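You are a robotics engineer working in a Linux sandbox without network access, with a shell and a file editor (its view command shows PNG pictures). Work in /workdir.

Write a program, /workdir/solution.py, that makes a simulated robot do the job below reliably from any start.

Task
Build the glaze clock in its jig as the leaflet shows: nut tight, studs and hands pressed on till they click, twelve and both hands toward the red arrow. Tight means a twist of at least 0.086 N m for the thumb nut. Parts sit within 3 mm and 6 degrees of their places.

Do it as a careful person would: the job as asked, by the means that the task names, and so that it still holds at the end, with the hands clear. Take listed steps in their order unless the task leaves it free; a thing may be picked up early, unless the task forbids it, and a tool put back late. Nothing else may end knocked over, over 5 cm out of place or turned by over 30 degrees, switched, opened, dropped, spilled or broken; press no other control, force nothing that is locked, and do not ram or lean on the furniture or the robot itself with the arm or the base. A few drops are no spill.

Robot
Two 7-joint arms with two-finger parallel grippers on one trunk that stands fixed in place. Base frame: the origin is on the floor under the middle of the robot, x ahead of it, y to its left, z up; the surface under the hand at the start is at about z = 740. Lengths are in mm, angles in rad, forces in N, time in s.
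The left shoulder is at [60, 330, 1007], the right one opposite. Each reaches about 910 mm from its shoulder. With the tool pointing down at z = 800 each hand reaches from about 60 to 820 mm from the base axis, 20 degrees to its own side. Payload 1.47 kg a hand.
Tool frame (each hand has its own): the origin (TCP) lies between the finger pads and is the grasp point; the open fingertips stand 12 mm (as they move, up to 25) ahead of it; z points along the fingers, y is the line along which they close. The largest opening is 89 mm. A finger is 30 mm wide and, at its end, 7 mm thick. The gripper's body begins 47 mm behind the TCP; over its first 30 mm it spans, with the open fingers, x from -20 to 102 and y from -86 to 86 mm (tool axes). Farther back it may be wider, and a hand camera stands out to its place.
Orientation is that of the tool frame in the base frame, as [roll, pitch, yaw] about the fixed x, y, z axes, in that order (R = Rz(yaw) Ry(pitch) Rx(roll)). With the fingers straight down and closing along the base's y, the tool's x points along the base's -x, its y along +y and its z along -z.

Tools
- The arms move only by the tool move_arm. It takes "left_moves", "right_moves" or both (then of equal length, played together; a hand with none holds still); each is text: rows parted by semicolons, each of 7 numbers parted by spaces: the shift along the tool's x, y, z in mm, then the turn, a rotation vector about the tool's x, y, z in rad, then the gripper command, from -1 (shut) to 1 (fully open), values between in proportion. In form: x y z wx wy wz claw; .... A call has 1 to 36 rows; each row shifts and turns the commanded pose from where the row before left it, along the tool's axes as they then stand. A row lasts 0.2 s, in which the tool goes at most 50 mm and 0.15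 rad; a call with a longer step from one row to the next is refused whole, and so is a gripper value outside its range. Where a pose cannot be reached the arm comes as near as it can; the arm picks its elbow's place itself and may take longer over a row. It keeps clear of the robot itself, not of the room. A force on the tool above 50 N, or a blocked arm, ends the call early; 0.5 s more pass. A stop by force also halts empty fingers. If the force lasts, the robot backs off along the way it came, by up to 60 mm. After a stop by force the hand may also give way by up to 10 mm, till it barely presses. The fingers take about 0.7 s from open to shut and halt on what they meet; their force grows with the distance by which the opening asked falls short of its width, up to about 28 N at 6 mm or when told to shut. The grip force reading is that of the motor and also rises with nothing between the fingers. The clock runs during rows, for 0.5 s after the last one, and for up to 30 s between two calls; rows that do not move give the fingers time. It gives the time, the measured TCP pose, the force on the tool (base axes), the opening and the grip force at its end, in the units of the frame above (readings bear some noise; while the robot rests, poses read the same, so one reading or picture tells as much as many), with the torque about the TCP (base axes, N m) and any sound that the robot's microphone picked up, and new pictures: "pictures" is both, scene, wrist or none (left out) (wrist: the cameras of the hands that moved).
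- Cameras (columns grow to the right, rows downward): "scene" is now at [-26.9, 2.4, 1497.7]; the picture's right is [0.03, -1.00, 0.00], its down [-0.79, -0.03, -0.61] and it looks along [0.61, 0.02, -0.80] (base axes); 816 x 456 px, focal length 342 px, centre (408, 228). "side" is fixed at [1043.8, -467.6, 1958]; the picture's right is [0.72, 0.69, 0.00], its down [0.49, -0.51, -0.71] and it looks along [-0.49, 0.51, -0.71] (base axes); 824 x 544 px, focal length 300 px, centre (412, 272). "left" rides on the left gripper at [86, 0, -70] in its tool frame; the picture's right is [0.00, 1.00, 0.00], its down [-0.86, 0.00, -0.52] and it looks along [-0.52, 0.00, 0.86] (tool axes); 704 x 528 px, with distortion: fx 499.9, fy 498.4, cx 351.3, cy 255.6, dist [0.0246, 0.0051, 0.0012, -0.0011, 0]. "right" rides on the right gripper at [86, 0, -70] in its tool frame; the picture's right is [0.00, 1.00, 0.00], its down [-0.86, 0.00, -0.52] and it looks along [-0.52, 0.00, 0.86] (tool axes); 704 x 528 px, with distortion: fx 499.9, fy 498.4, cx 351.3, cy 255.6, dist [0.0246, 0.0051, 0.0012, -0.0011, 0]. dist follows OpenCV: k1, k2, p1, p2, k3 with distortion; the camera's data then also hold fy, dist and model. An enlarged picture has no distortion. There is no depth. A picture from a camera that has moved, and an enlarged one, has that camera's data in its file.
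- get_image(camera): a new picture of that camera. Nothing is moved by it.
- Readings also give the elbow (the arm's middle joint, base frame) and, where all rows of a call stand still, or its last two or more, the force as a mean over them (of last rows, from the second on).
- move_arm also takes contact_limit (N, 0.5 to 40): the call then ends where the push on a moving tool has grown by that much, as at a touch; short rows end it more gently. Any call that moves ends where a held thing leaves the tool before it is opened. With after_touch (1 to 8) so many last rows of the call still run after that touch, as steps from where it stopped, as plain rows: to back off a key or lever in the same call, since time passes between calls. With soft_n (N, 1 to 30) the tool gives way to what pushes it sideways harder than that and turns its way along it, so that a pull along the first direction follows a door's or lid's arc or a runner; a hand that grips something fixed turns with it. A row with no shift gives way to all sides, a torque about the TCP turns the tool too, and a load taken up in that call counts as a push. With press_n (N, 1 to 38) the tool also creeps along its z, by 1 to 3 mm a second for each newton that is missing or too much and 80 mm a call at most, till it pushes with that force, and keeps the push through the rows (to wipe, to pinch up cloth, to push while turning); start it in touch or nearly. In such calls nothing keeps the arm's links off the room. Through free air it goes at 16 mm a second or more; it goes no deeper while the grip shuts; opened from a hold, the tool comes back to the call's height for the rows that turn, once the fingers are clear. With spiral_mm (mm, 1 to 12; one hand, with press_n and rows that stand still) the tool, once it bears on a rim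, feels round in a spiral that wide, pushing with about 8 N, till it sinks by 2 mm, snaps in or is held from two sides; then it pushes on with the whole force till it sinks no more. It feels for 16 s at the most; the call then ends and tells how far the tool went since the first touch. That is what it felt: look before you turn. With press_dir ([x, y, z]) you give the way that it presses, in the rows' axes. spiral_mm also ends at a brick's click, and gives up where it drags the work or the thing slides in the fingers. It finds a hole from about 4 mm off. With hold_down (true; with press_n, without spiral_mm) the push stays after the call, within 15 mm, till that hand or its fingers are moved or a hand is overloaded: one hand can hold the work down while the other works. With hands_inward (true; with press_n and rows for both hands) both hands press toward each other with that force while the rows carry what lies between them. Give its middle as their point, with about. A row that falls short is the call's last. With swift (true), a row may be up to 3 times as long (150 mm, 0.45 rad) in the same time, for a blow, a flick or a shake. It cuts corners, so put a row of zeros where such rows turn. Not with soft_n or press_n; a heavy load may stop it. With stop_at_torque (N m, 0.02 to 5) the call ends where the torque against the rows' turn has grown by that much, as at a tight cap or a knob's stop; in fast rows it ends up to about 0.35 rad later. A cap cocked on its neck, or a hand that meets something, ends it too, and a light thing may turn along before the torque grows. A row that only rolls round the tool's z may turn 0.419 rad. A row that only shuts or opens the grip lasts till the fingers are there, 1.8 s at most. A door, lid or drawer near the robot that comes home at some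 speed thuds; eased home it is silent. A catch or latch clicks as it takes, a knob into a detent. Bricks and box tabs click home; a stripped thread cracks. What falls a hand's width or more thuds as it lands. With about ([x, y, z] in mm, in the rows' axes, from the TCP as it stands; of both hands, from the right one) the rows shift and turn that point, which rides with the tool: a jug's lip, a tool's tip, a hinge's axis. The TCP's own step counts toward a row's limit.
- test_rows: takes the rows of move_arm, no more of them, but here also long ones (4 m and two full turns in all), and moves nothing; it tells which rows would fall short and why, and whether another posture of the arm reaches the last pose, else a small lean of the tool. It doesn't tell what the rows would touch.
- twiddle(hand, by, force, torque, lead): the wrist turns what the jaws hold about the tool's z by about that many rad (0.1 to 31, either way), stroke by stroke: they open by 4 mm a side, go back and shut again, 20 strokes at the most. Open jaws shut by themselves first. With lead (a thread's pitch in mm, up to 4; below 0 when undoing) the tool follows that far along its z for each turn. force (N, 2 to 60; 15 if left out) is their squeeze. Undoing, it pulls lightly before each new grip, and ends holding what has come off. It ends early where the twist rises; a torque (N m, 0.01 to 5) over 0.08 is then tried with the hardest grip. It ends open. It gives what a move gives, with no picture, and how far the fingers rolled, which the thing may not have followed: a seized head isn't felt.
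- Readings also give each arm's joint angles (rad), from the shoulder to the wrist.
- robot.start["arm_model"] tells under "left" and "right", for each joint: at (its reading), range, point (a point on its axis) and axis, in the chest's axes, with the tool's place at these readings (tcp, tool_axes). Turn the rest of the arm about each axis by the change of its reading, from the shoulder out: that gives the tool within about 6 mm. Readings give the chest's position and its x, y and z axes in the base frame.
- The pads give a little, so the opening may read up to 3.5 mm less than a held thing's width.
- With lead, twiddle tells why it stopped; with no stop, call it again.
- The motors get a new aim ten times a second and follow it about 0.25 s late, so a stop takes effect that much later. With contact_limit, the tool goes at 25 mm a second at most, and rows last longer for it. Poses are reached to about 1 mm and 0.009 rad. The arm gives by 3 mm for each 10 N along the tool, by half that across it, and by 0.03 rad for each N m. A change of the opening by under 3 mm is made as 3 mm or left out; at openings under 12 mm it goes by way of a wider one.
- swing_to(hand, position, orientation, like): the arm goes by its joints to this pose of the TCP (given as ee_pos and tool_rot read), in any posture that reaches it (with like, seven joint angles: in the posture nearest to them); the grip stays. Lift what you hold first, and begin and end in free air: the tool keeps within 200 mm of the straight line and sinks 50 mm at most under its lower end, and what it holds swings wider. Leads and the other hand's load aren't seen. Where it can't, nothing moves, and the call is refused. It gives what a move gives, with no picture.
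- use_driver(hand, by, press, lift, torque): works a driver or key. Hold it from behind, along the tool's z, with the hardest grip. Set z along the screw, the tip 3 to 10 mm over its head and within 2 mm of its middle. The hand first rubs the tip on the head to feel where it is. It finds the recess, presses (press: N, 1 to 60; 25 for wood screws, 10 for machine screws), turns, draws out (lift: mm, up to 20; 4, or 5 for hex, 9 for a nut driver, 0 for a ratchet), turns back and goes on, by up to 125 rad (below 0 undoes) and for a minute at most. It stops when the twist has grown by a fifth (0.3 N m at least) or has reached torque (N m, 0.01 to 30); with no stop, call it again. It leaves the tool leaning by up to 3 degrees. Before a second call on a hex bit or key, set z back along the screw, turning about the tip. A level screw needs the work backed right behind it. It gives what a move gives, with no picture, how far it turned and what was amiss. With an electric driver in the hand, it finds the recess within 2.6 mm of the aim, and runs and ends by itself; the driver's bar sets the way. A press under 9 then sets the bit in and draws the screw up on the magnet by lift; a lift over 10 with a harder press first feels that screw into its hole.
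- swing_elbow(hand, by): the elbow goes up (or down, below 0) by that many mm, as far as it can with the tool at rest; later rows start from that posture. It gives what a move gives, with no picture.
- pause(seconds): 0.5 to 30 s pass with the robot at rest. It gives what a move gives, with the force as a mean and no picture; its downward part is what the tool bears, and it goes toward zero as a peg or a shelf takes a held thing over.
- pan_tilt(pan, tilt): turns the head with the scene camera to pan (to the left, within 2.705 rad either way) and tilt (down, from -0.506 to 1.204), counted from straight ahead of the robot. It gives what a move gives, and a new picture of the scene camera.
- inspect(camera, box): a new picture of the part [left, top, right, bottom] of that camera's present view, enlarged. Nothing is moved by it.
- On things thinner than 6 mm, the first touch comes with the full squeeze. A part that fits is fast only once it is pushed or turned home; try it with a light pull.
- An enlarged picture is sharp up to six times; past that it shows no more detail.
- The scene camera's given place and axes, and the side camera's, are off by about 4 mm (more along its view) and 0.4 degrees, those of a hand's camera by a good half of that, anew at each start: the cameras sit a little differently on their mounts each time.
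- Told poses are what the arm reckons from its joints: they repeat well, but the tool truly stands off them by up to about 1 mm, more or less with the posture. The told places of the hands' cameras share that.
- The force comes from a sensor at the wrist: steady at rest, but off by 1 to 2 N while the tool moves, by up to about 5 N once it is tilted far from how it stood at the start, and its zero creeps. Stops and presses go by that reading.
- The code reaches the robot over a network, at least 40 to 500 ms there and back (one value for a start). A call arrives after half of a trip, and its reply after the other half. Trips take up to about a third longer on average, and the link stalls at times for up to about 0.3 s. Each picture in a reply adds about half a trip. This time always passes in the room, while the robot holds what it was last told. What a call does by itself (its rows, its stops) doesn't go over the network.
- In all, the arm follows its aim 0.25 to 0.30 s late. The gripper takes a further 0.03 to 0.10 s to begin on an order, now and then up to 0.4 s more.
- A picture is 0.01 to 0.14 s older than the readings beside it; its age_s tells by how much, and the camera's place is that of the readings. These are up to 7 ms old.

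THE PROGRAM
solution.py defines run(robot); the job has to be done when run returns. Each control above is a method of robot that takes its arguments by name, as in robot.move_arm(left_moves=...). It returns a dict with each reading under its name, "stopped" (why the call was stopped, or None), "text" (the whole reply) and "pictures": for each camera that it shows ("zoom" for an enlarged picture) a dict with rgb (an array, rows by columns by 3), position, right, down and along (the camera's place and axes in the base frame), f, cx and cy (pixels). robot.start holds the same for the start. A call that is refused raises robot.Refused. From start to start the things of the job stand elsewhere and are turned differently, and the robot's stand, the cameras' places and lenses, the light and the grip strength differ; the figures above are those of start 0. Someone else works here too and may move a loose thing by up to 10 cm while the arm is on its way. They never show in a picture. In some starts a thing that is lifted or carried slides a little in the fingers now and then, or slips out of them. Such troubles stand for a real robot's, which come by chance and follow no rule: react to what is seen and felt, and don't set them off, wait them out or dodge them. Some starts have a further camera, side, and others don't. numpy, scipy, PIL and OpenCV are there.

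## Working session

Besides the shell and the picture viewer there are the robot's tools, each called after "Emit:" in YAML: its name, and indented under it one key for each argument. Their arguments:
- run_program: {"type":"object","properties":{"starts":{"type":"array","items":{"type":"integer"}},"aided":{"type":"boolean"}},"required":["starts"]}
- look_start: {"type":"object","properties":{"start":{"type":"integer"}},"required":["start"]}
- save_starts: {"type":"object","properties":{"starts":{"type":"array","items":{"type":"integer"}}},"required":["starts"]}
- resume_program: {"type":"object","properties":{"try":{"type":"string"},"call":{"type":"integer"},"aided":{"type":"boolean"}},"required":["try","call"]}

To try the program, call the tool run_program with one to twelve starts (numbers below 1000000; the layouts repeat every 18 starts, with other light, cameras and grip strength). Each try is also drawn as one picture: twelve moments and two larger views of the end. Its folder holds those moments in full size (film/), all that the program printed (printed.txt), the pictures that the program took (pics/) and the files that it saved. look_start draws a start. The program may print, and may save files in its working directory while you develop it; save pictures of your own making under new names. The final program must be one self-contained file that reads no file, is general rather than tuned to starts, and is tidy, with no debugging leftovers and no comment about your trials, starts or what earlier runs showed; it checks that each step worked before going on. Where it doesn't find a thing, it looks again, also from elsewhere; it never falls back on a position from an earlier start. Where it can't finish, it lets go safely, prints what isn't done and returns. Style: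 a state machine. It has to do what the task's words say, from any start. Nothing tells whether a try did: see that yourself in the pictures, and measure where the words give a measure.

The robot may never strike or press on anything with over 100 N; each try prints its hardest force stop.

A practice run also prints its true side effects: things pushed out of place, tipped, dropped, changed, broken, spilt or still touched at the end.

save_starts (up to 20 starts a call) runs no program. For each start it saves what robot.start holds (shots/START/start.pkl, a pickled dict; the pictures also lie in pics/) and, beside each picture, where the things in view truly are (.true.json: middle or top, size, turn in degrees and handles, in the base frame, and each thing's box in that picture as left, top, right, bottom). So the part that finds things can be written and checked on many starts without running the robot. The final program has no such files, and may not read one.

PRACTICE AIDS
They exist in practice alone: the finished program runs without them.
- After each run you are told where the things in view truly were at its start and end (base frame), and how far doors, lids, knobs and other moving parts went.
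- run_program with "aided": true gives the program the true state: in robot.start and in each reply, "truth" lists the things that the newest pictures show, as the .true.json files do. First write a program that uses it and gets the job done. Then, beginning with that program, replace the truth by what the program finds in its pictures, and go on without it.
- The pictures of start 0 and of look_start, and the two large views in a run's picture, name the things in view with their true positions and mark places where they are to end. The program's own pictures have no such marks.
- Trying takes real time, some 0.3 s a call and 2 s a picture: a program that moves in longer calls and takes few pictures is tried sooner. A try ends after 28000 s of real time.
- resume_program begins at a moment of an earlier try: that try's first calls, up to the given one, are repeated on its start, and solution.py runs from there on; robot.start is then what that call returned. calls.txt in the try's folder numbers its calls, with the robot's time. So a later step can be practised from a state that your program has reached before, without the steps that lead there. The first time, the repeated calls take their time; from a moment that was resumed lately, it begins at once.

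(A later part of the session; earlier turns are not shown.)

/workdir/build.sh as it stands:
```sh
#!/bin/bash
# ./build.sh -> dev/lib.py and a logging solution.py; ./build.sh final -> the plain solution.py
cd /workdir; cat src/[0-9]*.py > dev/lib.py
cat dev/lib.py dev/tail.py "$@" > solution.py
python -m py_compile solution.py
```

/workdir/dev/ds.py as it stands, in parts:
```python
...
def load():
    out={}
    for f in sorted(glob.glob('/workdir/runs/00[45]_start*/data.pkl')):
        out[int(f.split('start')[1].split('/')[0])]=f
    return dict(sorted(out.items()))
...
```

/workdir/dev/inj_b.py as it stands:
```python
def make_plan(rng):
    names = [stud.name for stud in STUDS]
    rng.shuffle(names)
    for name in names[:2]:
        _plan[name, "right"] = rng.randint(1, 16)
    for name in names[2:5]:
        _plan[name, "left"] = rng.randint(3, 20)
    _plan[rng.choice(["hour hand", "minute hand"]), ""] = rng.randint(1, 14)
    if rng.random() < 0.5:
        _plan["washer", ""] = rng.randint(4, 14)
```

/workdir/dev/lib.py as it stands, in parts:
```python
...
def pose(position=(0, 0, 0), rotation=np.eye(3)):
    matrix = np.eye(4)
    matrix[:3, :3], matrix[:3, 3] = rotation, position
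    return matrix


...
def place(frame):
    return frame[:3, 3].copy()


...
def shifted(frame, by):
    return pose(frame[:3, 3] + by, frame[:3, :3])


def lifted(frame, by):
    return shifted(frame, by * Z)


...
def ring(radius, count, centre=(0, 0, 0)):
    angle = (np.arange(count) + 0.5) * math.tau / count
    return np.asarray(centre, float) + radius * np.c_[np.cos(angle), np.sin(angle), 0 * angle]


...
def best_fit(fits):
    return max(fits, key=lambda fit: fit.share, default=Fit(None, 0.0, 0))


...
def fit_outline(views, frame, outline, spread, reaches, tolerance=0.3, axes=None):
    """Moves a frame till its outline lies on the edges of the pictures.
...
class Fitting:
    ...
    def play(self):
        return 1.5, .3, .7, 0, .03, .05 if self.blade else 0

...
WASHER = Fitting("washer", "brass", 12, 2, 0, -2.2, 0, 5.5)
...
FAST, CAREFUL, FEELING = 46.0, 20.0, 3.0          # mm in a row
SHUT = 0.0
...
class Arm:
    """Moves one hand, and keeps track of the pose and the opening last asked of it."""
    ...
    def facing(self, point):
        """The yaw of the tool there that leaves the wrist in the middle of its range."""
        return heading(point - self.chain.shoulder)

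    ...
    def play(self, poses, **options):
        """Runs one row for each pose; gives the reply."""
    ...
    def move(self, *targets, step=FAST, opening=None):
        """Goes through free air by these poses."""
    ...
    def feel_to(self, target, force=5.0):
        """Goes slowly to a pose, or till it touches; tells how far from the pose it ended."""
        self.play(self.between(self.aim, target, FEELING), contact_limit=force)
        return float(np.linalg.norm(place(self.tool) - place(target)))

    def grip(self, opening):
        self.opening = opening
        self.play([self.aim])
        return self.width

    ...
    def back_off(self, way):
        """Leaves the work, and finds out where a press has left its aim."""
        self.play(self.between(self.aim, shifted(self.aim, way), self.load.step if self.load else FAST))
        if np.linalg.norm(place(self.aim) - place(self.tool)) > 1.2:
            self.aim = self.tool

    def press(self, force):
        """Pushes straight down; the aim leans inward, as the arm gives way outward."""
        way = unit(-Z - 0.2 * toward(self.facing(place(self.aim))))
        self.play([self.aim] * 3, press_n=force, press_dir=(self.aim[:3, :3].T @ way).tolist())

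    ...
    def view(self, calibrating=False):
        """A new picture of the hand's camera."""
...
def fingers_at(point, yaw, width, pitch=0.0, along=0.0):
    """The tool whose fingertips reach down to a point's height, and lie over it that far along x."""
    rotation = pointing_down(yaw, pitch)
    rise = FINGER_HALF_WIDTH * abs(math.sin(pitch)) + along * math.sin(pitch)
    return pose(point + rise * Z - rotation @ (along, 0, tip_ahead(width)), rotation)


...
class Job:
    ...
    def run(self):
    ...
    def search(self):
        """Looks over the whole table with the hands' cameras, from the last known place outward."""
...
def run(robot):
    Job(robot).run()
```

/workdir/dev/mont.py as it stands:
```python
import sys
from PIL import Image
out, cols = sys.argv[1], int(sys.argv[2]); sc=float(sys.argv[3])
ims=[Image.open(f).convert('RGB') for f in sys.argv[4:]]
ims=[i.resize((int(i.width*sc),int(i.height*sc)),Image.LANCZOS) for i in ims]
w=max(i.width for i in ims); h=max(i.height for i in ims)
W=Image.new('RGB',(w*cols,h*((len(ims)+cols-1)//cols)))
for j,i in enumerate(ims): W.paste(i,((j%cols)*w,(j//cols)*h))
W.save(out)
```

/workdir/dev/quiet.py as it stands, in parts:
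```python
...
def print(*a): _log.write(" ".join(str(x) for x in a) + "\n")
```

```bash
cd /workdir; python dev/sum.py 014 70 | grep -v "the held thing left\|SEARCH\|thud" | sed 's/ t[0-9.]* / /; s/SET_ON [a-z ]*: ## dropping/DROP/; s/TAKE_STUD [a-z ]*: ## dropping/DROP(shift)/; s/TAKE_[A-Z_]* [a-z ]*: //' | cut -c1-130 | awk '{k=$0; sub(/^ *L[0-9]* /,"",k); if(k==p){n++} else {if(n)print "     x"n+1; print; n=0}; p=k}'
```

```text
014_start37 t=1830.6 shifts=19 rubs=2 faceyaw=[-0.005]..[0.012] hands=[]
  L62 the movement is no longer where it was
  L538 DROP(shift) ('green stud', 'right') at [ 645. -256.  784.]
  L795 DROP ('purple stud', 'left') at [605.  99. 791.]
  L820 the fingers met something beside the purple stud
  L1122 DROP ('tan stud', 'left') at [646.  40. 831.]
  L1198 the tan stud is no longer where it was
     x4
  L1466 no hand can get at the tan stud
  L1522 the tan stud is no longer where it was
     x2
  L1660 LOCATE tan stud: the tan stud does not show from near
  L1724 the tan stud is no longer where it was
014_start38 t=1897.1 shifts=19 rubs=2 faceyaw=[0.01]..[0.015] hands=['[0.015, 0.001, 0.003]']
  L109 DROP(shift) ('orange stud', 'right') at [580.  48. 808.]
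  L249 DROP ('washer', '') at [409. -25. 816.]
  L271 the fingers missed the washer
     x7
  L907 DROP(shift) ('purple stud', 'right') at [303.  81. 803.]
  L1127 DROP ('pink stud', 'left') at [410.  81. 809.]
  L1149 the pink stud is no longer where it was
  L1547 DROP ('minute hand', '') at [ 397. -114.  804.]
014_start40 t=1876.2 shifts=19 rubs=0 faceyaw=[-0.008]..[-0.01] hands=['[-0.01, -0.015, 0.002]']
  L188 DROP ('washer', '') at [587. -47. 815.]
  L752 DROP(shift) ('pink stud', 'right') at [669. -39. 799.]
  L844 DROP(shift) ('white stud', 'left') at [568. 209. 803.]
  L967 DROP(shift) ('tan stud', 'right') at [ 736. -285.  800.]
  L1106 DROP ('brown stud', 'left') at [671.  79. 827.]
  L1174 no hand can get at the brown stud
     x2
  L1298 the fingers missed the brown stud
  L1318 the fingers met something beside the brown stud
     x2
  L1529 DROP ('minute hand', '') at [ 585. -160.  797.]
014_start41 t=298.7 shifts=2 rubs=0 faceyaw=[]..[] hands=[]
  L178 DROP ('washer', '') at [597. -85. 815.]
  L204 the fingers missed the washer
     x9
014_start42 t=1202.2 shifts=16 rubs=1 faceyaw=[0.001]..[0.018] hands=[]
  L129 DROP ('washer', '') at [410. -85. 816.]
  L152 the fingers missed the washer
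     x5
  L250 the fingers met something beside the washer
  L272 the fingers missed the washer
  L450 HAND_OVER orange stud: ## dropping ('orange stud', 'right') at [ 265. -105.  802.]
  L547 DROP(shift) ('yellow stud', 'right') at [ 333. -162.  803.]
  L868 SET_ON purple stud: the purple stud has turned too far in the fingers
  L997 DROP ('white stud', 'left') at [435.  17. 820.]
  L1064 no hand can get at the white stud
     x9
014_start43 t=1443.7 shifts=14 rubs=1 faceyaw=[-0.003]..[0.008] hands=[]
  L104 DROP(shift) ('orange stud', 'right') at [553.  32. 840.]
  L658 HAND_OVER green stud: ## dropping ('green stud', 'right') at [459. -82. 766.]
  L1008 DROP ('white stud', 'left') at [484.  67. 813.]
  L1029 the white stud is no longer where it was
  L1043 no hand can get at the white stud
     x4
  L1195 LOCATE white stud: the white stud does not show from near
  L1267 the fingers met something beside the white stud
  L1334 no hand can get at the white stud
     x2
014_start44 t=1712.0 shifts=13 rubs=15 faceyaw=[-0.011]..[-0.014] hands=[]
  L333 HAND_OVER orange stud: ## dropping ('orange stud', 'right') at [515. -40. 802.]
  L427 the yellow stud is no longer where it was
  L489 DROP ('yellow stud', 'left') at [644.  -8. 834.]
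  L719 HAND_OVER blue stud: ## dropping ('blue stud', 'right') at [548.  60. 806.]
  L976 DROP ('white stud', 'left') at [634.  18. 830.]
  L1000 the fingers met something beside the white stud
  L1395 DROP ('minute hand', '') at [ 546. -199.  775.]
  L1420 SET_ON minute hand: the left arm was stopped in row 13 (left hand): the force on the tool passed its limit at 62 N (the re
  L1476 SET_ON minute hand: the minute hand does not go into its place
  L1497 the fingers missed the minute hand
     x7
014_start47 t=1425.8 shifts=9 rubs=5 faceyaw=[-0.005]..[-0.001] hands=['[-0.001, -0.012, -0.004]']
  L532 HAND_OVER green stud: ## dropping ('green stud', 'right') at [ 349. -151.  784.]
  L1050 DROP ('black stud', 'left') at [489. -63. 838.]
  L1142 DROP ('hour hand', '') at [ 461. -110.  802.]
```

```bash
cd /workdir && sed -n 256,272p runs/014_start38/log.txt | cut -c1-170; sed -n 190,204p runs/014_start41/log.txt | cut -c1-170; sed -n 138,152p runs/014_start42/log.txt | cut -c1-170; grep -n "passed its limit" runs/014_start38/log.txt | cut -c1-200; sed -n 1398,1422p runs/014_start44/log.txt | cut -c1-170; cat src/30_calibration.py | sed -n 1,45p
```

```text
== LOCATE washer
   268.3 r move6  p[368.0, -60.6, 809.4] w88.8 F[-0.4, 0.0, -0.6] q[-0.2, -0.1, -0.3] e1 
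n026_located_washer at [411.8 -66.  740. ]
      saw purple stud [322.3 -42.4 748. ] axis [-0.34  0.94 -0.03] merit 0.96 score 1.71
      saw black stud [309.   37.6 748. ] axis [ 0.18 -0.98 -0.03] merit 0.63 score 0.86
== TAKE_FITTING washer
      grip for washer cost 0.0 -> 0.4 room 4.1 right slide 0.0 width 24.0 gap 10.0 lean 0.00 roll 0.35
   272.3 r move8  p[411.9, -65.4, 795.3] w62.1 F[-0.3, 0.2, 0.0] q[-0.4, 0.1, 0.6] e24 
n027_take_washer share 1.00/59 at [412.1 -65.7 740. ]
      moved by [0.28 0.26 0.  ]
   274.1 r move1  p[411.7, -66.5, 795.1] w34.0 F[-0.6, 0.4, -0.3] q[-0.4, 0.1, 0.6] e24 
   275.2 r move1  p[412.1, -66.5, 785.5] w34.0 F[-0.2, 0.3, -0.1] q[-0.4, 0.2, 0.6] e26 
   277.4 r move7 {'contact_limit': 5.0} p[412.3, -65.7, 764.9] w34.0 F[-0.6, 0.5, -0.5] q[-0.3, 0.2, 0.5] e31 
   278.8 r move3 {'press_n': 6} p[412.4, -65.8, 764.7] w34.0 F[-1.6, -0.6, 7.4] q[-0.3, 0.2, 0.5] e30 
   280.0 r move1  p[413.6, -66.0, 766.4] w0.0 F[-1.0, -1.4, 10.6] q[-0.3, 0.2, 0.5] e30 
!! the fingers missed the washer
== RECOVER washer
   156.1 r move1  p[560.4, -99.9, 852.2] w88.7 F[0.1, 0.1, 0.1] q[0.6, -0.4, 0.4] e51 
   156.9 r move1  p[560.4, -101.0, 854.6] w88.7 F[0.0, 0.5, 0.5] q[0.6, -0.4, 0.4] e50 
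n018_located_washer at [596.1 -84.7 774.5]
      saw yellow stud [ 445.3 -102.3  748. ] axis [ 0.92  0.4  -0.03] merit 0.58 score 1.15
== TAKE_FITTING washer
      grip for washer cost 0.0 -> 7.9 room 0.8 right slide 0.0 width 24.0 gap 10.0 lean 0.00 roll 0.00
   159.1 r move3  p[596.1, -84.2, 829.6] w61.6 F[0.1, 0.4, -0.5] q[0.6, -0.4, 1.0] e69 
n019_take_washer share 0.93/59 at [596.4 -84.5 774.5]
      moved by [0.28 0.17 0.  ]
   160.2 r move1  p[596.3, -84.7, 829.6] w33.7 F[0.1, 0.1, -0.4] q[0.6, -0.4, 1.0] e69 
   161.1 r move1  p[596.6, -84.5, 819.9] w33.7 F[0.0, -0.1, 0.1] q[0.6, -0.4, 0.9] e69 
   163.1 r move7 {'contact_limit': 5.0} p[596.5, -84.5, 799.1] w33.7 F[0.2, 0.6, 0.7] q[0.5, -0.4, 0.9] e70 
   164.3 r move3 {'press_n': 6} p[596.8, -84.8, 798.6] w34.0 F[0.7, 0.3, 4.8] q[0.5, -0.4, 0.9] e71 
   165.7 r move1  p[598.9, -85.9, 803.2] w2.0 F[0.4, -2.5, 10.9] q[0.5, -0.4, 0.9] e70 
!! the fingers missed the washer
n015_located_washer at [413.9 -88.9 740. ]
      saw yellow stud [ 348.  -197.2  748.2] axis [-0.86 -0.51 -0.05] merit 0.58 score 1.29
      saw teal stud [ 361.5 -127.8  748. ] axis [-0.87  0.49 -0.03] merit 0.92 score 1.54
      saw blue stud [302.6 -21.9 748. ] axis [ 0.47 -0.88 -0.03] merit 0.77 score 1.77
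== TAKE_FITTING washer
      grip for washer cost 1.8 -> 11.3 room 0.4 right slide 0.0 width 24.0 gap 10.0 lean 0.10 roll 1.38
   109.0 r move15  p[411.4, -82.8, 796.8] w61.6 F[0.0, 0.0, 0.1] q[0.4, 0.1, 0.6] e19 
n016_take_washer share 0.62/60 at [414.5 -89.8 740. ]
      moved by [ 0.6  -0.91  0.  ]
   110.3 r move1  p[411.0, -82.9, 796.3] w33.6 F[0.0, -0.4, 0.2] q[0.4, 0.1, 0.6] e19 
   111.0 r move1  p[412.2, -83.9, 786.9] w33.6 F[0.0, -0.2, 0.2] q[0.4, 0.0, 0.5] e21 
   113.0 r move7 {'contact_limit': 5.0} p[412.2, -83.6, 766.4] w33.6 F[-0.1, -0.4, 0.2] q[0.4, -0.0, 0.5] e31 
   114.2 r move3 {'press_n': 6} p[412.4, -83.6, 765.7] w34.0 F[-1.5, -0.3, 8.4] q[0.4, -0.0, 0.5] e31 
   116.0 r move1  p[412.8, -83.7, 767.1] w0.0 F[-1.1, -1.0, 10.1] q[0.4, -0.0, 0.5] e31 
!! the fingers missed the washer
383:   393.5 l move1  p[467.3, 24.1, 800.3] w0.0 F[-1.0, -0.6, 1.4] q[0.5, -0.3, 0.7] e54 stopped in row 1 (left hand): the force on the tool passed its limit at 50 N (the readings are from after the 
!! the left arm was stopped: the held thing left the tool
== RECOVER minute hand
   1526.1 l move1  p[552.9, -198.5, 843.3] w0.0 F[-0.8, 2.3, 0.8] q[0.2, -0.3, 1.2] e14 
== NEXT_PART minute hand
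== LOCATE minute hand
   1530.5 l move15  p[301.8, 419.5, 961.3] w0.0 F[-0.3, 1.7, 0.5] q[-0.3, -0.2, 1.2] e76 
   1532.0 l move1  p[300.6, 420.6, 960.0] w0.0 F[-0.3, 1.6, 0.4] q[-0.3, -0.2, 1.2] e76 
   1532.9 l move1  p[299.7, 419.6, 960.2] w0.0 F[-0.5, 1.8, 0.5] q[-0.3, -0.2, 1.2] e76 
   1535.1 r move8  p[509.1, -208.9, 829.8] w88.8 F[0.4, -1.2, -0.4] q[0.2, -0.0, 0.2] e3 
n137_located_minute_hand at [ 545.  -196.4  750. ]
== TAKE_FITTING minute hand
      grip for minute hand cost 2.0 -> 11.5 room 1.5 left slide 0.0 width 13.0 gap 10.0 lean 0.10 roll 0.85
   1537.6 r move8  p[300.0, -420.0, 960.5] w88.8 F[0.4, -1.6, 0.3] q[-0.1, -0.1, 1.2] e20 
   1541.5 l move16  p[552.6, -196.6, 808.0] w50.7 F[-0.4, 2.0, 0.7] q[0.2, -0.3, 1.2] e17 
n138_take_minute_hand share 0.41/85 at [ 544.2 -198.1  750. ]
      moved by [-0.86 -1.79  0.  ]
   1542.9 l move1  p[552.7, -196.4, 808.2] w22.7 F[-0.5, 1.8, 0.4] q[0.2, -0.3, 1.2] e16 
   1543.8 l move1  p[551.4, -197.2, 798.4] w22.7 F[-0.4, 1.8, 0.8] q[0.2, -0.3, 1.1] e16 
   1545.8 l move7 {'contact_limit': 5.0} p[550.7, -197.1, 777.7] w22.7 F[-0.7, 1.8, 0.6] q[0.2, -0.3, 1.1] e17 
   1546.8 l move1  p[550.7, -197.3, 778.1] w13.2 F[-0.7, 1.3, 0.9] q[0.2, -0.3, 1.1] e17 
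== SET_ON minute hand
   1549.8 l move20  p[589.0, -106.8, 861.2] w13.7 F[-2.6, -1.1, 2.0] q[0.3, -0.2, 1.0] e29 stopped in row 13 (left hand): the force on the tool passed its limit at 62 N (
!! the left arm was stopped in row 13 (left hand): the force on the tool passed its limit at 62 N (the readings are from after the stop); the commanded pose is now the me
== RECOVER minute hand
   1550.8 l move2  p[590.2, -104.9, 901.6] w13.7 F[-0.4, 1.5, 0.0] q[0.3, -0.2, 1.0] e27 
# --------------------------------------------------------------------------
# The gripper, and where its camera really sits
# --------------------------------------------------------------------------

FULL_OPENING = 89.0
FINGER_HALF_WIDTH = 16.0
FINGER_THICKNESS = 7.0
CAMERA_LOOK = math.asin(0.5172)
NOMINAL_MOUNT = pose((85.65, 0, -70.3), turn(-CAMERA_LOOK * Y) @ turn(math.pi / 2 * Z))


def tip_ahead(opening):
    """How far the fingertips stand ahead of the TCP at this opening."""
    return math.sqrt(55.0 ** 2 - (opening / 2 - 9.0) ** 2) - 30.0


def finger_corners(opening, side):
    """Points in the tool frame whose convex hull holds one finger."""
    return np.array([(x, side * (opening / 2 + out), tip_ahead(opening) - back)
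                     for x in (-FINGER_HALF_WIDTH, FINGER_HALF_WIDTH)
                     for out, back in ((0, 0), (FINGER_THICKNESS, 0), (0, 60), (24, 60))])


def hand_points(opening, fine=True):
    """Points on the fingers, the gripper's body, its camera and the wrist, in the tool frame."""
    tip, inner = tip_ahead(opening), opening / 2
    across = np.linspace(-FINGER_HALF_WIDTH, FINGER_HALF_WIDTH, 9 if fine else 3)
    points = [(x, side * (inner + out), tip) for side in (-1, 1) for x in across
              for out in (0, FINGER_THICKNESS / 2, FINGER_THICKNESS)]
    points += [(x, side * (inner + out), tip - back) for side in (-1, 1) for x in across[::2]
               for back in ((4, 8, 13, 20, 30, 45) if fine else (45,))
               for out in (0, FINGER_THICKNESS + 0.2 * back)]
    points += [(x, side * (inner + 42), z) for side in (-1, 1) for x in (-20, 20) for z in (-47, -80)]
    points += [(x, y, z) for x in (70, 103) for y in (-22, 22) for z in (-47, -90)]
    points += [(-70, y, z) for y in (-20, 20) for z in (-85, -150)]
    points += [55 * toward(yaw) + z * Z for yaw in np.arange(8) * math.tau / 8
               for z in (-77, -170, -280)]
    return np.array(points)


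def finger_outline(side):
    """The straight edges of a fully open finger, as its own camera sees them."""
    pad, back = side * FULL_OPENING / 2, side * (FULL_OPENING / 2 + 6.46)
    return joined([line((-9.5, pad, 10.8), (11.5, pad, 10.8), 14),
                   line((-14.5, pad, 5), (-14.5, pad, -9), 12),
```

```bash
cd /workdir && python - <<'EOF'
import glob,subprocess
g=lambda p,i:sorted(glob.glob('runs/014_start'+p+'.jpg'))[i]
fs=[g('38/*take_washer',1),g('41/*take_washer',1),g('42/*take_washer',1),g('44/*take_minute*',1),g('37/*located_tan*',-2),g('42/*located_white*',-1),g('43/*located_white*',-1),g('44/*held_minute*',0)]
subprocess.run(['python','dev/mont.py','/tmp/m.png','4','0.6']+fs)
EOF
```

```text
(no output)
```

View /tmp/m.png

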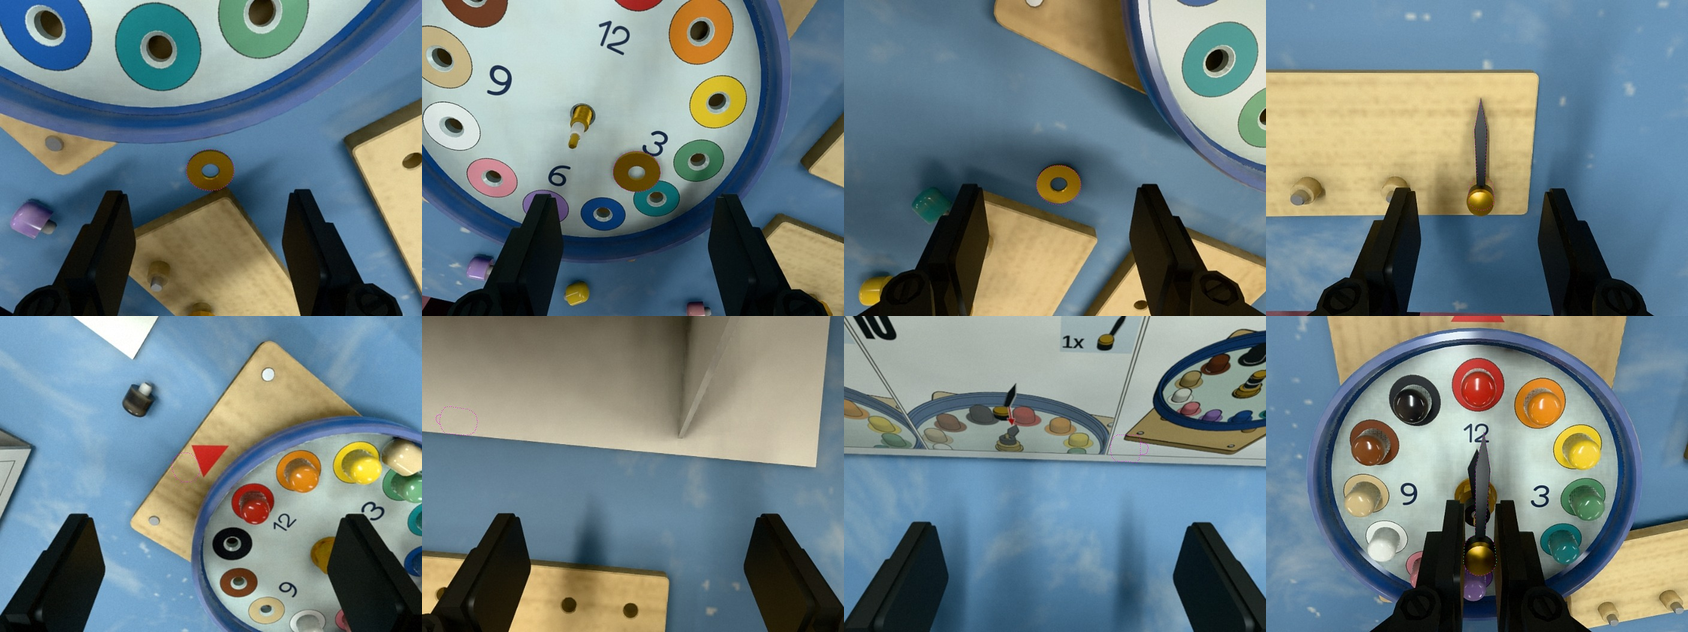

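```bash
cd /workdir && sed -n 376,386p runs/014_start38/log.txt | cut -c1-260; sed -n 1420,1482p runs/014_start44/log.txt | cut -c1-150 | grep -v "seat miss" | head -42; python - <<'EOF'
import glob,subprocess
g=lambda p:sorted(glob.glob('runs/014_start'+p+'.jpg'))
fs=g('44/*minute*')[2:10]; print(fs)
subprocess.run(['python','dev/mont.py','/tmp/m.png','4','0.55']+fs)
EOF
```

```text
   385.7 l move13  p[467.0, 25.3, 829.4] w61.6 F[-1.0, -0.5, 0.2] q[0.5, -0.3, 0.8] e47 
n039_take_washer share 0.98/60 at [467.3  24.2 774.6]
      moved by [ 0.4  -0.44  0.  ]
   387.6 l move1  p[467.1, 25.4, 829.5] w33.5 F[-0.9, -0.8, 0.2] q[0.5, -0.3, 0.8] e47 
   388.6 l move1  p[467.9, 23.5, 819.5] w33.5 F[-0.8, -0.3, 0.2] q[0.5, -0.3, 0.8] e49 
   390.8 l move7 {'contact_limit': 5.0} p[467.2, 24.2, 800.4] w33.5 F[-0.7, -0.6, 0.2] q[0.5, -0.3, 0.7] e53 
   392.3 l move3 {'press_n': 6} p[467.2, 24.0, 798.6] w34.0 F[-1.2, -0.3, 6.6] q[0.5, -0.3, 0.7] e54 
   393.5 l move1  p[467.3, 24.1, 800.3] w0.0 F[-1.0, -0.6, 1.4] q[0.5, -0.3, 0.7] e54 stopped in row 1 (left hand): the force on the tool passed its limit at 50 N (the readings are from after the stop); the commanded pose is now the measured one
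!! the fingers missed the washer
== RECOVER washer
   394.7 l move1  p[467.5, 24.1, 840.4] w0.0 F[-0.6, 0.0, 0.4] q[0.5, -0.2, 0.8] e46 stopped in row 1 (left hand): the held thing left the tool; the commanded pose is now the measured one
!! the left arm was stopped in row 13 (left hand): the force on the tool passed its limit at 62 N (the readings are from after the stop); the commande
== RECOVER minute hand
   1550.8 l move2  p[590.2, -104.9, 901.6] w13.7 F[-0.4, 1.5, 0.0] q[0.3, -0.2, 1.0] e27 
== SET_ON minute hand
   1554.0 l move12  p[671.9, 99.2, 840.7] w13.7 F[-0.4, 1.9, 0.3] q[0.2, -0.2, 0.9] e23 
n139_held_minute_hand share 0.93/76 at [665.7  98.6 819.7]
      held change [ 0.87  0.41 -6.93] [ 0.003 -0.234  0.033]
   1555.8 l move2  p[667.0, 100.7, 835.2] w13.7 F[-0.2, 2.1, 0.4] q[0.1, -0.3, 0.5] e14 
n140_held_minute_hand share 0.84/75 at [665.9  99.8 814.1]
      held change [ 0.36  0.27 -0.62] [ 0.     0.011 -0.002]
      face shift [-0.16 -0.   -0.05] share 0.88/134 yaw -0.014
   1557.4 l move1  p[666.1, 100.2, 826.2] w13.7 F[-0.6, 1.8, 0.4] q[0.1, -0.3, 0.5] e15 
   1558.9 l move5 {'contact_limit': 3} p[666.4, 100.5, 819.9] w13.7 F[0.0, 1.7, 0.4] q[0.1, -0.3, 0.5] e15 stopped in row 5 (left hand): the force on 
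   1560.1 l move3 {'press_n': 5} p[666.6, 100.3, 819.6] w13.7 F[-3.5, 4.0, 6.7] q[0.1, -0.3, 0.5] e15 
   1561.3 l move3 {'press_n': 5} p[666.6, 100.4, 819.5] w13.7 F[-2.6, 2.9, 5.2] q[0.1, -0.3, 0.5] e15 
   1562.5 l move3 {'press_n': 5} p[666.6, 100.5, 819.5] w13.7 F[0.3, 1.6, 4.1] q[0.1, -0.3, 0.5] e16 
   1563.8 l move3 {'press_n': 5} p[666.1, 100.5, 819.5] w13.2 F[2.6, 1.4, 3.9] q[0.1, -0.3, 0.5] e15 
   1565.0 l move3 {'press_n': 5} p[666.2, 100.4, 819.5] w13.2 F[0.2, 2.9, 5.9] q[0.1, -0.3, 0.5] e16 
   1566.2 l move3 {'press_n': 5} p[666.2, 100.3, 819.5] w13.2 F[0.5, 3.6, 5.0] q[0.1, -0.3, 0.5] e16 
   1567.4 l move3 {'press_n': 5} p[666.5, 100.2, 819.4] w13.2 F[-2.8, 3.4, 6.3] q[0.1, -0.3, 0.5] e16 
   1568.6 l move3 {'press_n': 5} p[666.6, 100.2, 819.4] w13.2 F[-3.4, 1.5, 5.3] q[0.1, -0.3, 0.5] e17 
   1569.8 l move3 {'press_n': 5} p[666.5, 100.5, 819.4] w13.2 F[-0.8, -0.7, 3.8] q[0.1, -0.3, 0.5] e16 
   1571.0 l move3 {'press_n': 5} p[665.8, 101.1, 819.5] w13.2 F[3.0, -1.6, 3.0] q[0.1, -0.3, 0.5] e17 
   1572.3 l move3 {'press_n': 5} p[665.5, 101.0, 819.5] w13.2 F[5.0, -0.1, 4.8] q[0.1, -0.3, 0.5] e16 
   1573.5 l move3 {'press_n': 5} p[665.4, 100.9, 819.5] w13.2 F[4.1, 1.8, 5.5] q[0.1, -0.3, 0.5] e15 
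   1574.7 l move3 {'press_n': 5} p[665.5, 100.6, 819.4] w13.2 F[0.7, 5.1, 6.2] q[0.1, -0.3, 0.5] e15 
   1575.9 l move3 {'press_n': 5} p[666.1, 99.6, 819.1] w13.2 F[-4.2, 6.3, 7.6] q[0.1, -0.3, 0.5] e15 
!! the minute hand does not go into its place
== RECOVER minute hand
   1577.3 l move2  p[666.2, 95.8, 855.2] w13.2 F[-0.3, 1.9, 0.2] q[0.1, -0.3, 0.6] e15 
   1581.3 l move17  p[545.3, -196.7, 817.5] w13.2 F[-0.7, 2.1, 0.3] q[0.1, -0.4, 0.9] e8 
   1585.1 l move16 {'contact_limit': 3} p[544.8, -197.7, 772.4] w13.2 F[-0.5, 1.8, 0.4] q[0.0, -0.4, 0.8] e8 
   1586.2 l move1  p[544.8, -197.6, 772.4] w25.2 F[-0.6, 1.9, 0.5] q[0.0, -0.4, 0.8] e8 
   1587.8 l move1  p[544.9, -196.2, 815.1] w25.2 F[-0.5, 1.9, 0.4] q[0.1, -0.4, 0.9] e8 
['runs/014_start44/n137_located_minute_hand.jpg', 'runs/014_start44/n138_take_minute_hand.jpg', 'runs/014_start44/n139_held_minute_hand.jpg', 'runs/014_start44/n140_held_minute_hand.jpg', 'runs/014_start44/n141_located_minute_hand.jpg', 'runs/014_start44/n142_take_minute_hand.jpg', 'runs/014_start44/n143_located_minute_hand.jpg', 'runs/014_start44/n144_take_minute_hand.jpg']
```

View /tmp/m.png

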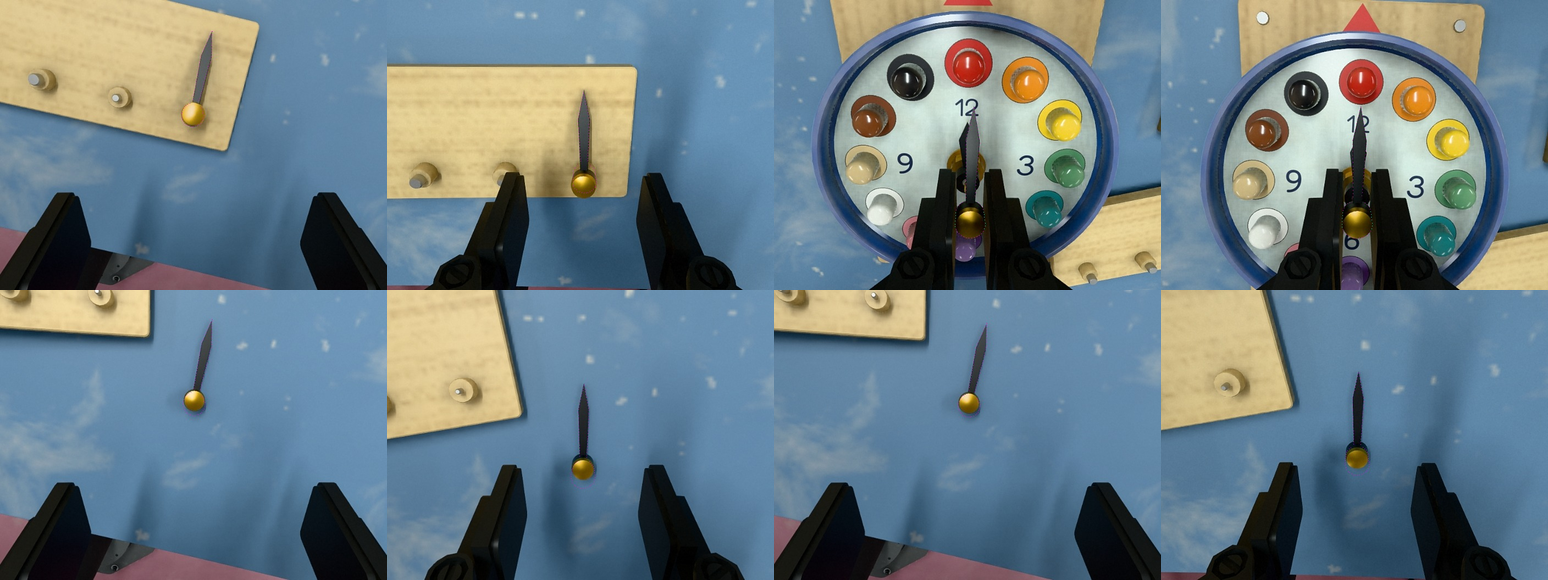

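```bash
cd /workdir && cat > /tmp/s.py <<'EOF'
import glob,re,numpy as np
for f in sorted(glob.glob('runs/01[34]_*/log.txt')):
    L=open(f).read().split('\n'); out=[]
    P=lambda l:np.array(eval(re.search(r' p(\[.*?\])',l).group(1)))
    F=lambda l:np.array(eval(re.search(r' F(\[.*?\])',l).group(1)))
    W=lambda l:float(re.search(r' w([0-9.]+)',l).group(1))
    for i,l in enumerate(L):
        if 'grip for washer' in l and 'none' not in l:
            j=i
            while not L[j].startswith(('!!','==')): j+=1
            t=[x for x in L[i:j] if 'take_washer' in x]
            if not t or 'met some' in L[j] or 'no longer' in L[j]: continue
            z=float(t[0].split()[-1].strip(']') or t[0].split()[-2])
            if abs(z-758)<1: continue
            out.append(f"{'OK ' if L[j].startswith('==') else '--'}z{z:.0f} lean{re.search(r'lean ([0-9.]+)',l).group(1)[:3]} h{P(L[j-2])[2]-z:.1f} F{F(L[j-2])[2]:.0f}>{F(L[j-1])[2]:.0f} dz{P(L[j-1])[2]-P(L[j-2])[2]:.1f} w{W(L[j-1])}")
    if out: print(f[5:16],' | '.join(out))
EOF
python /tmp/s.py; grep -n "" runs/014_start38/calls.txt | awk -F'[: ]+' '$3>262 && $3<280' | head -5; sed -n 150,165p runs/014_start38/calls.txt | cut -c1-120
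```

```text
013_start36 OK z775 lean0.0 h25.4 F0>0 dz-0.2 w23.5
013_start37 --z774 lean0.0 h25.1 F0>3 dz1.1 w0.0 | --z774 lean0.0 h24.7 F0>3 dz1.6 w0.0 | --z774 lean0.0 h24.8 F0>3 dz1.5 w0.0 | --z774 lean0.1 h25.9 F0>2 dz1.5 w0.0 | --z774 lean0.0 h25.0 F0>3 dz1.3 w0.0 | --z774 lean0.1 h26.5 F0>2 dz1.1 w0.0 | OK z774 lean0.1 h26.8 F0>0 dz0.2 w22.9
013_start38 --z750 lean0.0 h24.7 F-1>5 dz1.7 w0.0 | --z750 lean0.0 h25.0 F0>3 dz1.4 w0.0 | --z750 lean0.0 h25.1 F-1>4 dz1.2 w0.0 | OK z750 lean0.0 h25.2 F0>1 dz0.2 w23.5
013_start40 --z774 lean0.0 h25.0 F0>2 dz0.9 w0.0 | OK z774 lean0.0 h24.8 F0>0 dz0.0 w23.6
013_start41 --z774 lean0.1 h27.2 F0>0 dz-0.1 w0.0 | --z774 lean0.1 h26.3 F0>0 dz0.0 w0.0 | --z774 lean0.1 h26.3 F0>1 dz-0.1 w0.0 | --z774 lean0.1 h26.6 F0>0 dz0.0 w0.0 | --z774 lean0.1 h27.1 F1>1 dz0.1 w0.0 | --z774 lean0.1 h26.7 F0>0 dz0.1 w0.0 | --z774 lean0.1 h28.1 F3>1 dz-1.2 w0.0 | --z774 lean0.2 h27.4 F0>1 dz-0.1 w0.0
013_start42 --z750 lean0.0 h25.4 F0>1 dz0.6 w0.0 | --z750 lean0.0 h25.2 F-0>2 dz1.0 w0.0 | --z750 lean0.1 h26.6 F0>5 dz2.3 w12.0 | --z750 lean0.1 h26.1 F0>4 dz2.1 w18.4 | --z750 lean0.0 h25.2 F-0>2 dz1.1 w0.0 | --z750 lean0.1 h27.2 F-0>2 dz1.2 w17.6 | OK z750 lean0.1 h26.9 F2>1 dz-0.7 w22.8
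013_start43 --z774 lean0.0 h24.8 F0>2 dz1.2 w0.0 | --z774 lean0.1 h26.8 F0>0 dz0.1 w0.0 | --z774 lean0.0 h25.3 F0>7 dz1.4 w7.6 | --z774 lean0.0 h24.9 F0>6 dz2.0 w7.2 | OK z774 lean0.0 h25.6 F1>1 dz0.1 w23.0
014_start38 --z740 lean0.0 h24.7 F7>11 dz1.7 w0.0 | OK z740 lean0.1 h25.9 F7>11 dz0.5 w23.2 | --z775 lean0.0 h23.9 F9>1 dz1.8 w0.0 | --z775 lean0.0 h24.0 F7>11 dz1.6 w0.0 | --z775 lean0.0 h23.9 F7>10 dz1.7 w0.0 | --z775 lean0.0 h23.8 F8>10 dz1.7 w0.0 | --z775 lean0.0 h24.0 F7>1 dz1.7 w0.0 | --z775 lean0.0 h23.7 F8>12 dz1.9 w0.0 | OK z775 lean0.0 h23.9 F7>9 dz0.9 w23.5
014_start40 OK z750 lean0.0 h24.9 F6>5 dz0.6 w23.2
014_start41 --z774 lean0.0 h24.1 F5>11 dz4.6 w2.0 | --z774 lean0.1 h25.2 F7>6 dz-0.3 w0.0 | --z774 lean0.1 h25.2 F7>8 dz-0.1 w0.0 | --z774 lean0.1 h25.3 F7>7 dz-0.5 w0.0 | --z774 lean0.1 h25.4 F7>7 dz-0.4 w0.0 | --z774 lean0.1 h25.4 F7>9 dz-0.4 w0.0 | --z774 lean0.3 h27.4 F7>8 dz-0.5 w0.0 | --z774 lean0.2 h26.4 F7>8 dz-0.3 w0.0 | --z774 lean0.0 h23.9 F7>9 dz-0.2 w0.0
014_start42 --z740 lean0.1 h25.7 F8>10 dz1.4 w0.0 | --z740 lean0.1 h25.6 F8>12 dz1.4 w0.0 | --z740 lean0.2 h26.9 F7>11 dz1.2 w0.0 | --z740 lean0.2 h26.8 F6>12 dz1.4 w0.0 | --z740 lean0.0 h24.6 F6>9 dz1.5 w0.0 | --z740 lean0.2 h26.9 F8>11 dz1.0 w0.0 | OK z740 lean0.1 h25.7 F8>10 dz0.5 w23.2
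139:139 262.7 s move_arm
140:140 264.3 s move_arm
141:141 265.5 s move_arm
142:142 268.3 s move_arm
143:143 268.6 s get_image
150 280.0 s move_arm
151 281.1 s move_arm
152 283.4 s move_arm
153 283.6 s get_image
154 287.0 s move_arm
155 287.3 s get_image
156 288.7 s move_arm
157 289.7 s move_arm
158 291.9 s move_arm
159 293.3 s move_arm
160 294.8 s move_arm
161 298.2 s move_arm
162 299.2 s move_arm
163 303.2 s move_arm
164 305.8 s swing_to
165 308.7 s move_arm
```

```bash
cd /workdir && cat > dev/x_washer.py <<'EOF'
def run(robot):
    try:
        base = pickle.load(open("/workdir/shots/2/start.pkl", "rb"))
    except Exception as e:
        print("no file", e); return
    class R:
        start = {**base, **{k: v for k, v in robot.start.items() if k != "pictures"}}
        Refused = robot.Refused
        def __getattr__(s, n): return getattr(robot, n)
    arm = Arm(R(), dict(R.start), "right")
    arm.told_mount = Arm(type("S", (), dict(start=base)), dict(base), "right").told_mount
    arm.mount = arm.told_mount
    arm.view(True)
    frame = pose((412, -65.8, 740))
    for rep in range(3):
        for name, force, steps in (("gentle4", 4, (26, 22.5)), ("gentle1", 1, (26, 22.5)), ("gentle15", 15, (26, 22.5)), ("g20", 4, (26, 20)), ("two", 4, (26, 0))):
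            tool = fingers_at(place(frame) + 0.3 * Z, arm.facing(place(frame)) + 0.35, 24)
            arm.move(lifted(tool, 30), opening=62)
            v = arm.view()
            fit = best_fit(fit_outline([v], shifted(frame, s), WASHER.outline, [3, 3, 0, 0, 0, 0], [4, 2, 1, .5]) for s in (np.zeros(3), *ring(4, 6), *ring(8, 10)))
            if fit.share < .5:
                print("lost", name); return
            frame = fit.frame
            tool = fingers_at(place(frame) + 0.3 * Z, arm.facing(place(frame)) + 0.35, 24)
            arm.move(lifted(tool, 8), step=CAREFUL, opening=32)
            arm.feel_to(tool)
            arm.press(force)
            z0 = arm.tool[2, 3]
            ws = [arm.grip(w) for w in steps]
            dz = arm.tool[2, 3] - z0
            arm.play([lifted(arm.aim, 12)])
            w1 = arm.width
            w2 = arm.grip(SHUT)
            print(name, ws, f"h{z0 - 740:.1f} dz{dz:.1f} lifted {w1} shut {w2}")
            if w2 > 10:
                arm.aim = arm.tool
                arm.feel_to(tool, 3)
                arm.grip(32)
            arm.back_off(30 * Z)
EOF
./build.sh dev/x_washer.py
```

```text
(no output)
```

Emit:
resume_program:
  try: "014_start38"
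  call: 142

```text
start 38: the program ran to its end; ended at 459 s after 151 calls; force stops 0; side effects: none; picture: runs/015_start38/film.png
truly, at the start (base frame, mm): clock movement middle [328.0, 127.0, 765.0], turned -12.0 degrees; clock face middle [506.0, 310.0, 750.0], turned 7.0 degrees; brass washer middle [353.0, -102.0, 759.0], turned -92.0 degrees; thumb nut middle [351.0, -148.0, 762.0], turned -92.0 degrees; hour stud middle [303.0, -156.0, 748.0], turned -15.0 degrees; hour stud middle [583.0, 50.0, 750.0], turned 22.0 degrees; hour stud middle [473.0, -37.0, 748.0], turned 60.0 degrees; hour stud middle [620.0, -294.0, 748.0], turned 94.0 degrees; hour stud middle [439.0, -71.0, 748.0], turned 27.0 degrees; hour stud middle [567.0, -234.0, 748.0], turned -124.0 degrees; hour stud middle [321.0, -38.0, 748.0], turned 4.0 degrees; hour stud middle [306.0, -183.0, 748.0], turned 39.0 degrees; hour stud middle [567.0, -78.0, 748.0], turned -141.0 degrees; hour stud middle [307.0, -371.0, 748.0], turned -86.0 degrees; hour stud middle [306.0, -80.0, 748.0], turned 91.0 degrees; hour stud middle [307.0, 34.0, 748.0], turned -110.0 degrees
truly, at the end (base frame, mm): clock movement middle [474.0, 51.0, 777.0], turned -90.0 degrees; clock face middle [466.0, 51.0, 778.0], turned -90.0 degrees; brass washer middle [397.0, -54.0, 741.0], turned 106.0 degrees; thumb nut middle [344.0, -150.0, 762.0], turned -89.0 degrees; hour stud middle [303.0, -156.0, 748.0], turned -15.0 degrees; hour stud middle [408.0, 197.0, 748.0], turned -170.0 degrees; hour stud middle [294.0, 102.0, 748.0], turned 57.0 degrees; hour stud middle [620.0, -294.0, 748.0], turned 94.0 degrees; hour stud middle [417.0, -329.0, 748.0], turned -53.0 degrees;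 hour stud middle [567.0, -234.0, 748.0], turned -124.0 degrees; hour stud middle [321.0, -38.0, 748.0], turned 4.0 degrees; hour stud middle [306.0, -183.0, 748.0], turned 39.0 degrees; hour stud middle [567.0, -78.0, 748.0], turned -141.0 degrees; hour stud middle [307.0, -371.0, 748.0], turned -86.0 degrees; hour stud middle [306.0, -80.0, 748.0], turned 91.0 degrees; hour stud middle [307.0, 34.0, 748.0], turned -110.0 degrees
gentle4 [25.9, 20.0] h24.9 dz2.0 lifted 21.9 shut 0.0
gentle1 [25.9, 22.7] h24.8 dz1.5 lifted 22.4 shut 0.0
gentle15 [25.9, 22.4] h24.3 dz2.0 lifted 21.9 shut 0.0
g20 [21.3, 20.8] h24.6 dz1.5 lifted 20.0 shut 0.0
two [26.5, 0.0] h24.7 dz1.5 lifted 0.0 shut 0.0
gentle4 [25.7, 23.2] h24.6 dz1.3 lifted 22.4 shut 0.0
gentle1 [26.7, 23.2] h24.9 dz1.6 lifted 22.7 shut 0.0
gentle15 [25.9, 22.7] h24.1 dz3.0 lifted 22.7 shut 0.0
g20 [25.1, 18.4] h24.8 dz2.1 lifted 20.8 shut 0.0
two [26.5, 0.0] h24.7 dz1.3 lifted 0.0 shut 0.0
gentle4 [26.5, 20.0] h24.7 dz2.2 lifted 22.7 shut 0.0
gentle1 [23.5, 23.2] h24.7 dz1.5 lifted 22.7 shut 0.0
gentle15 [26.7, 21.6] h24.1 dz1.3 lifted 22.7 shut 0.0
g20 [26.5, 19.7] h24.7 dz2.3 lifted 19.7 shut 0.0
two [25.9, 0.0] h24.8 dz1.5 lifted 0.0 shut 0.0
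```

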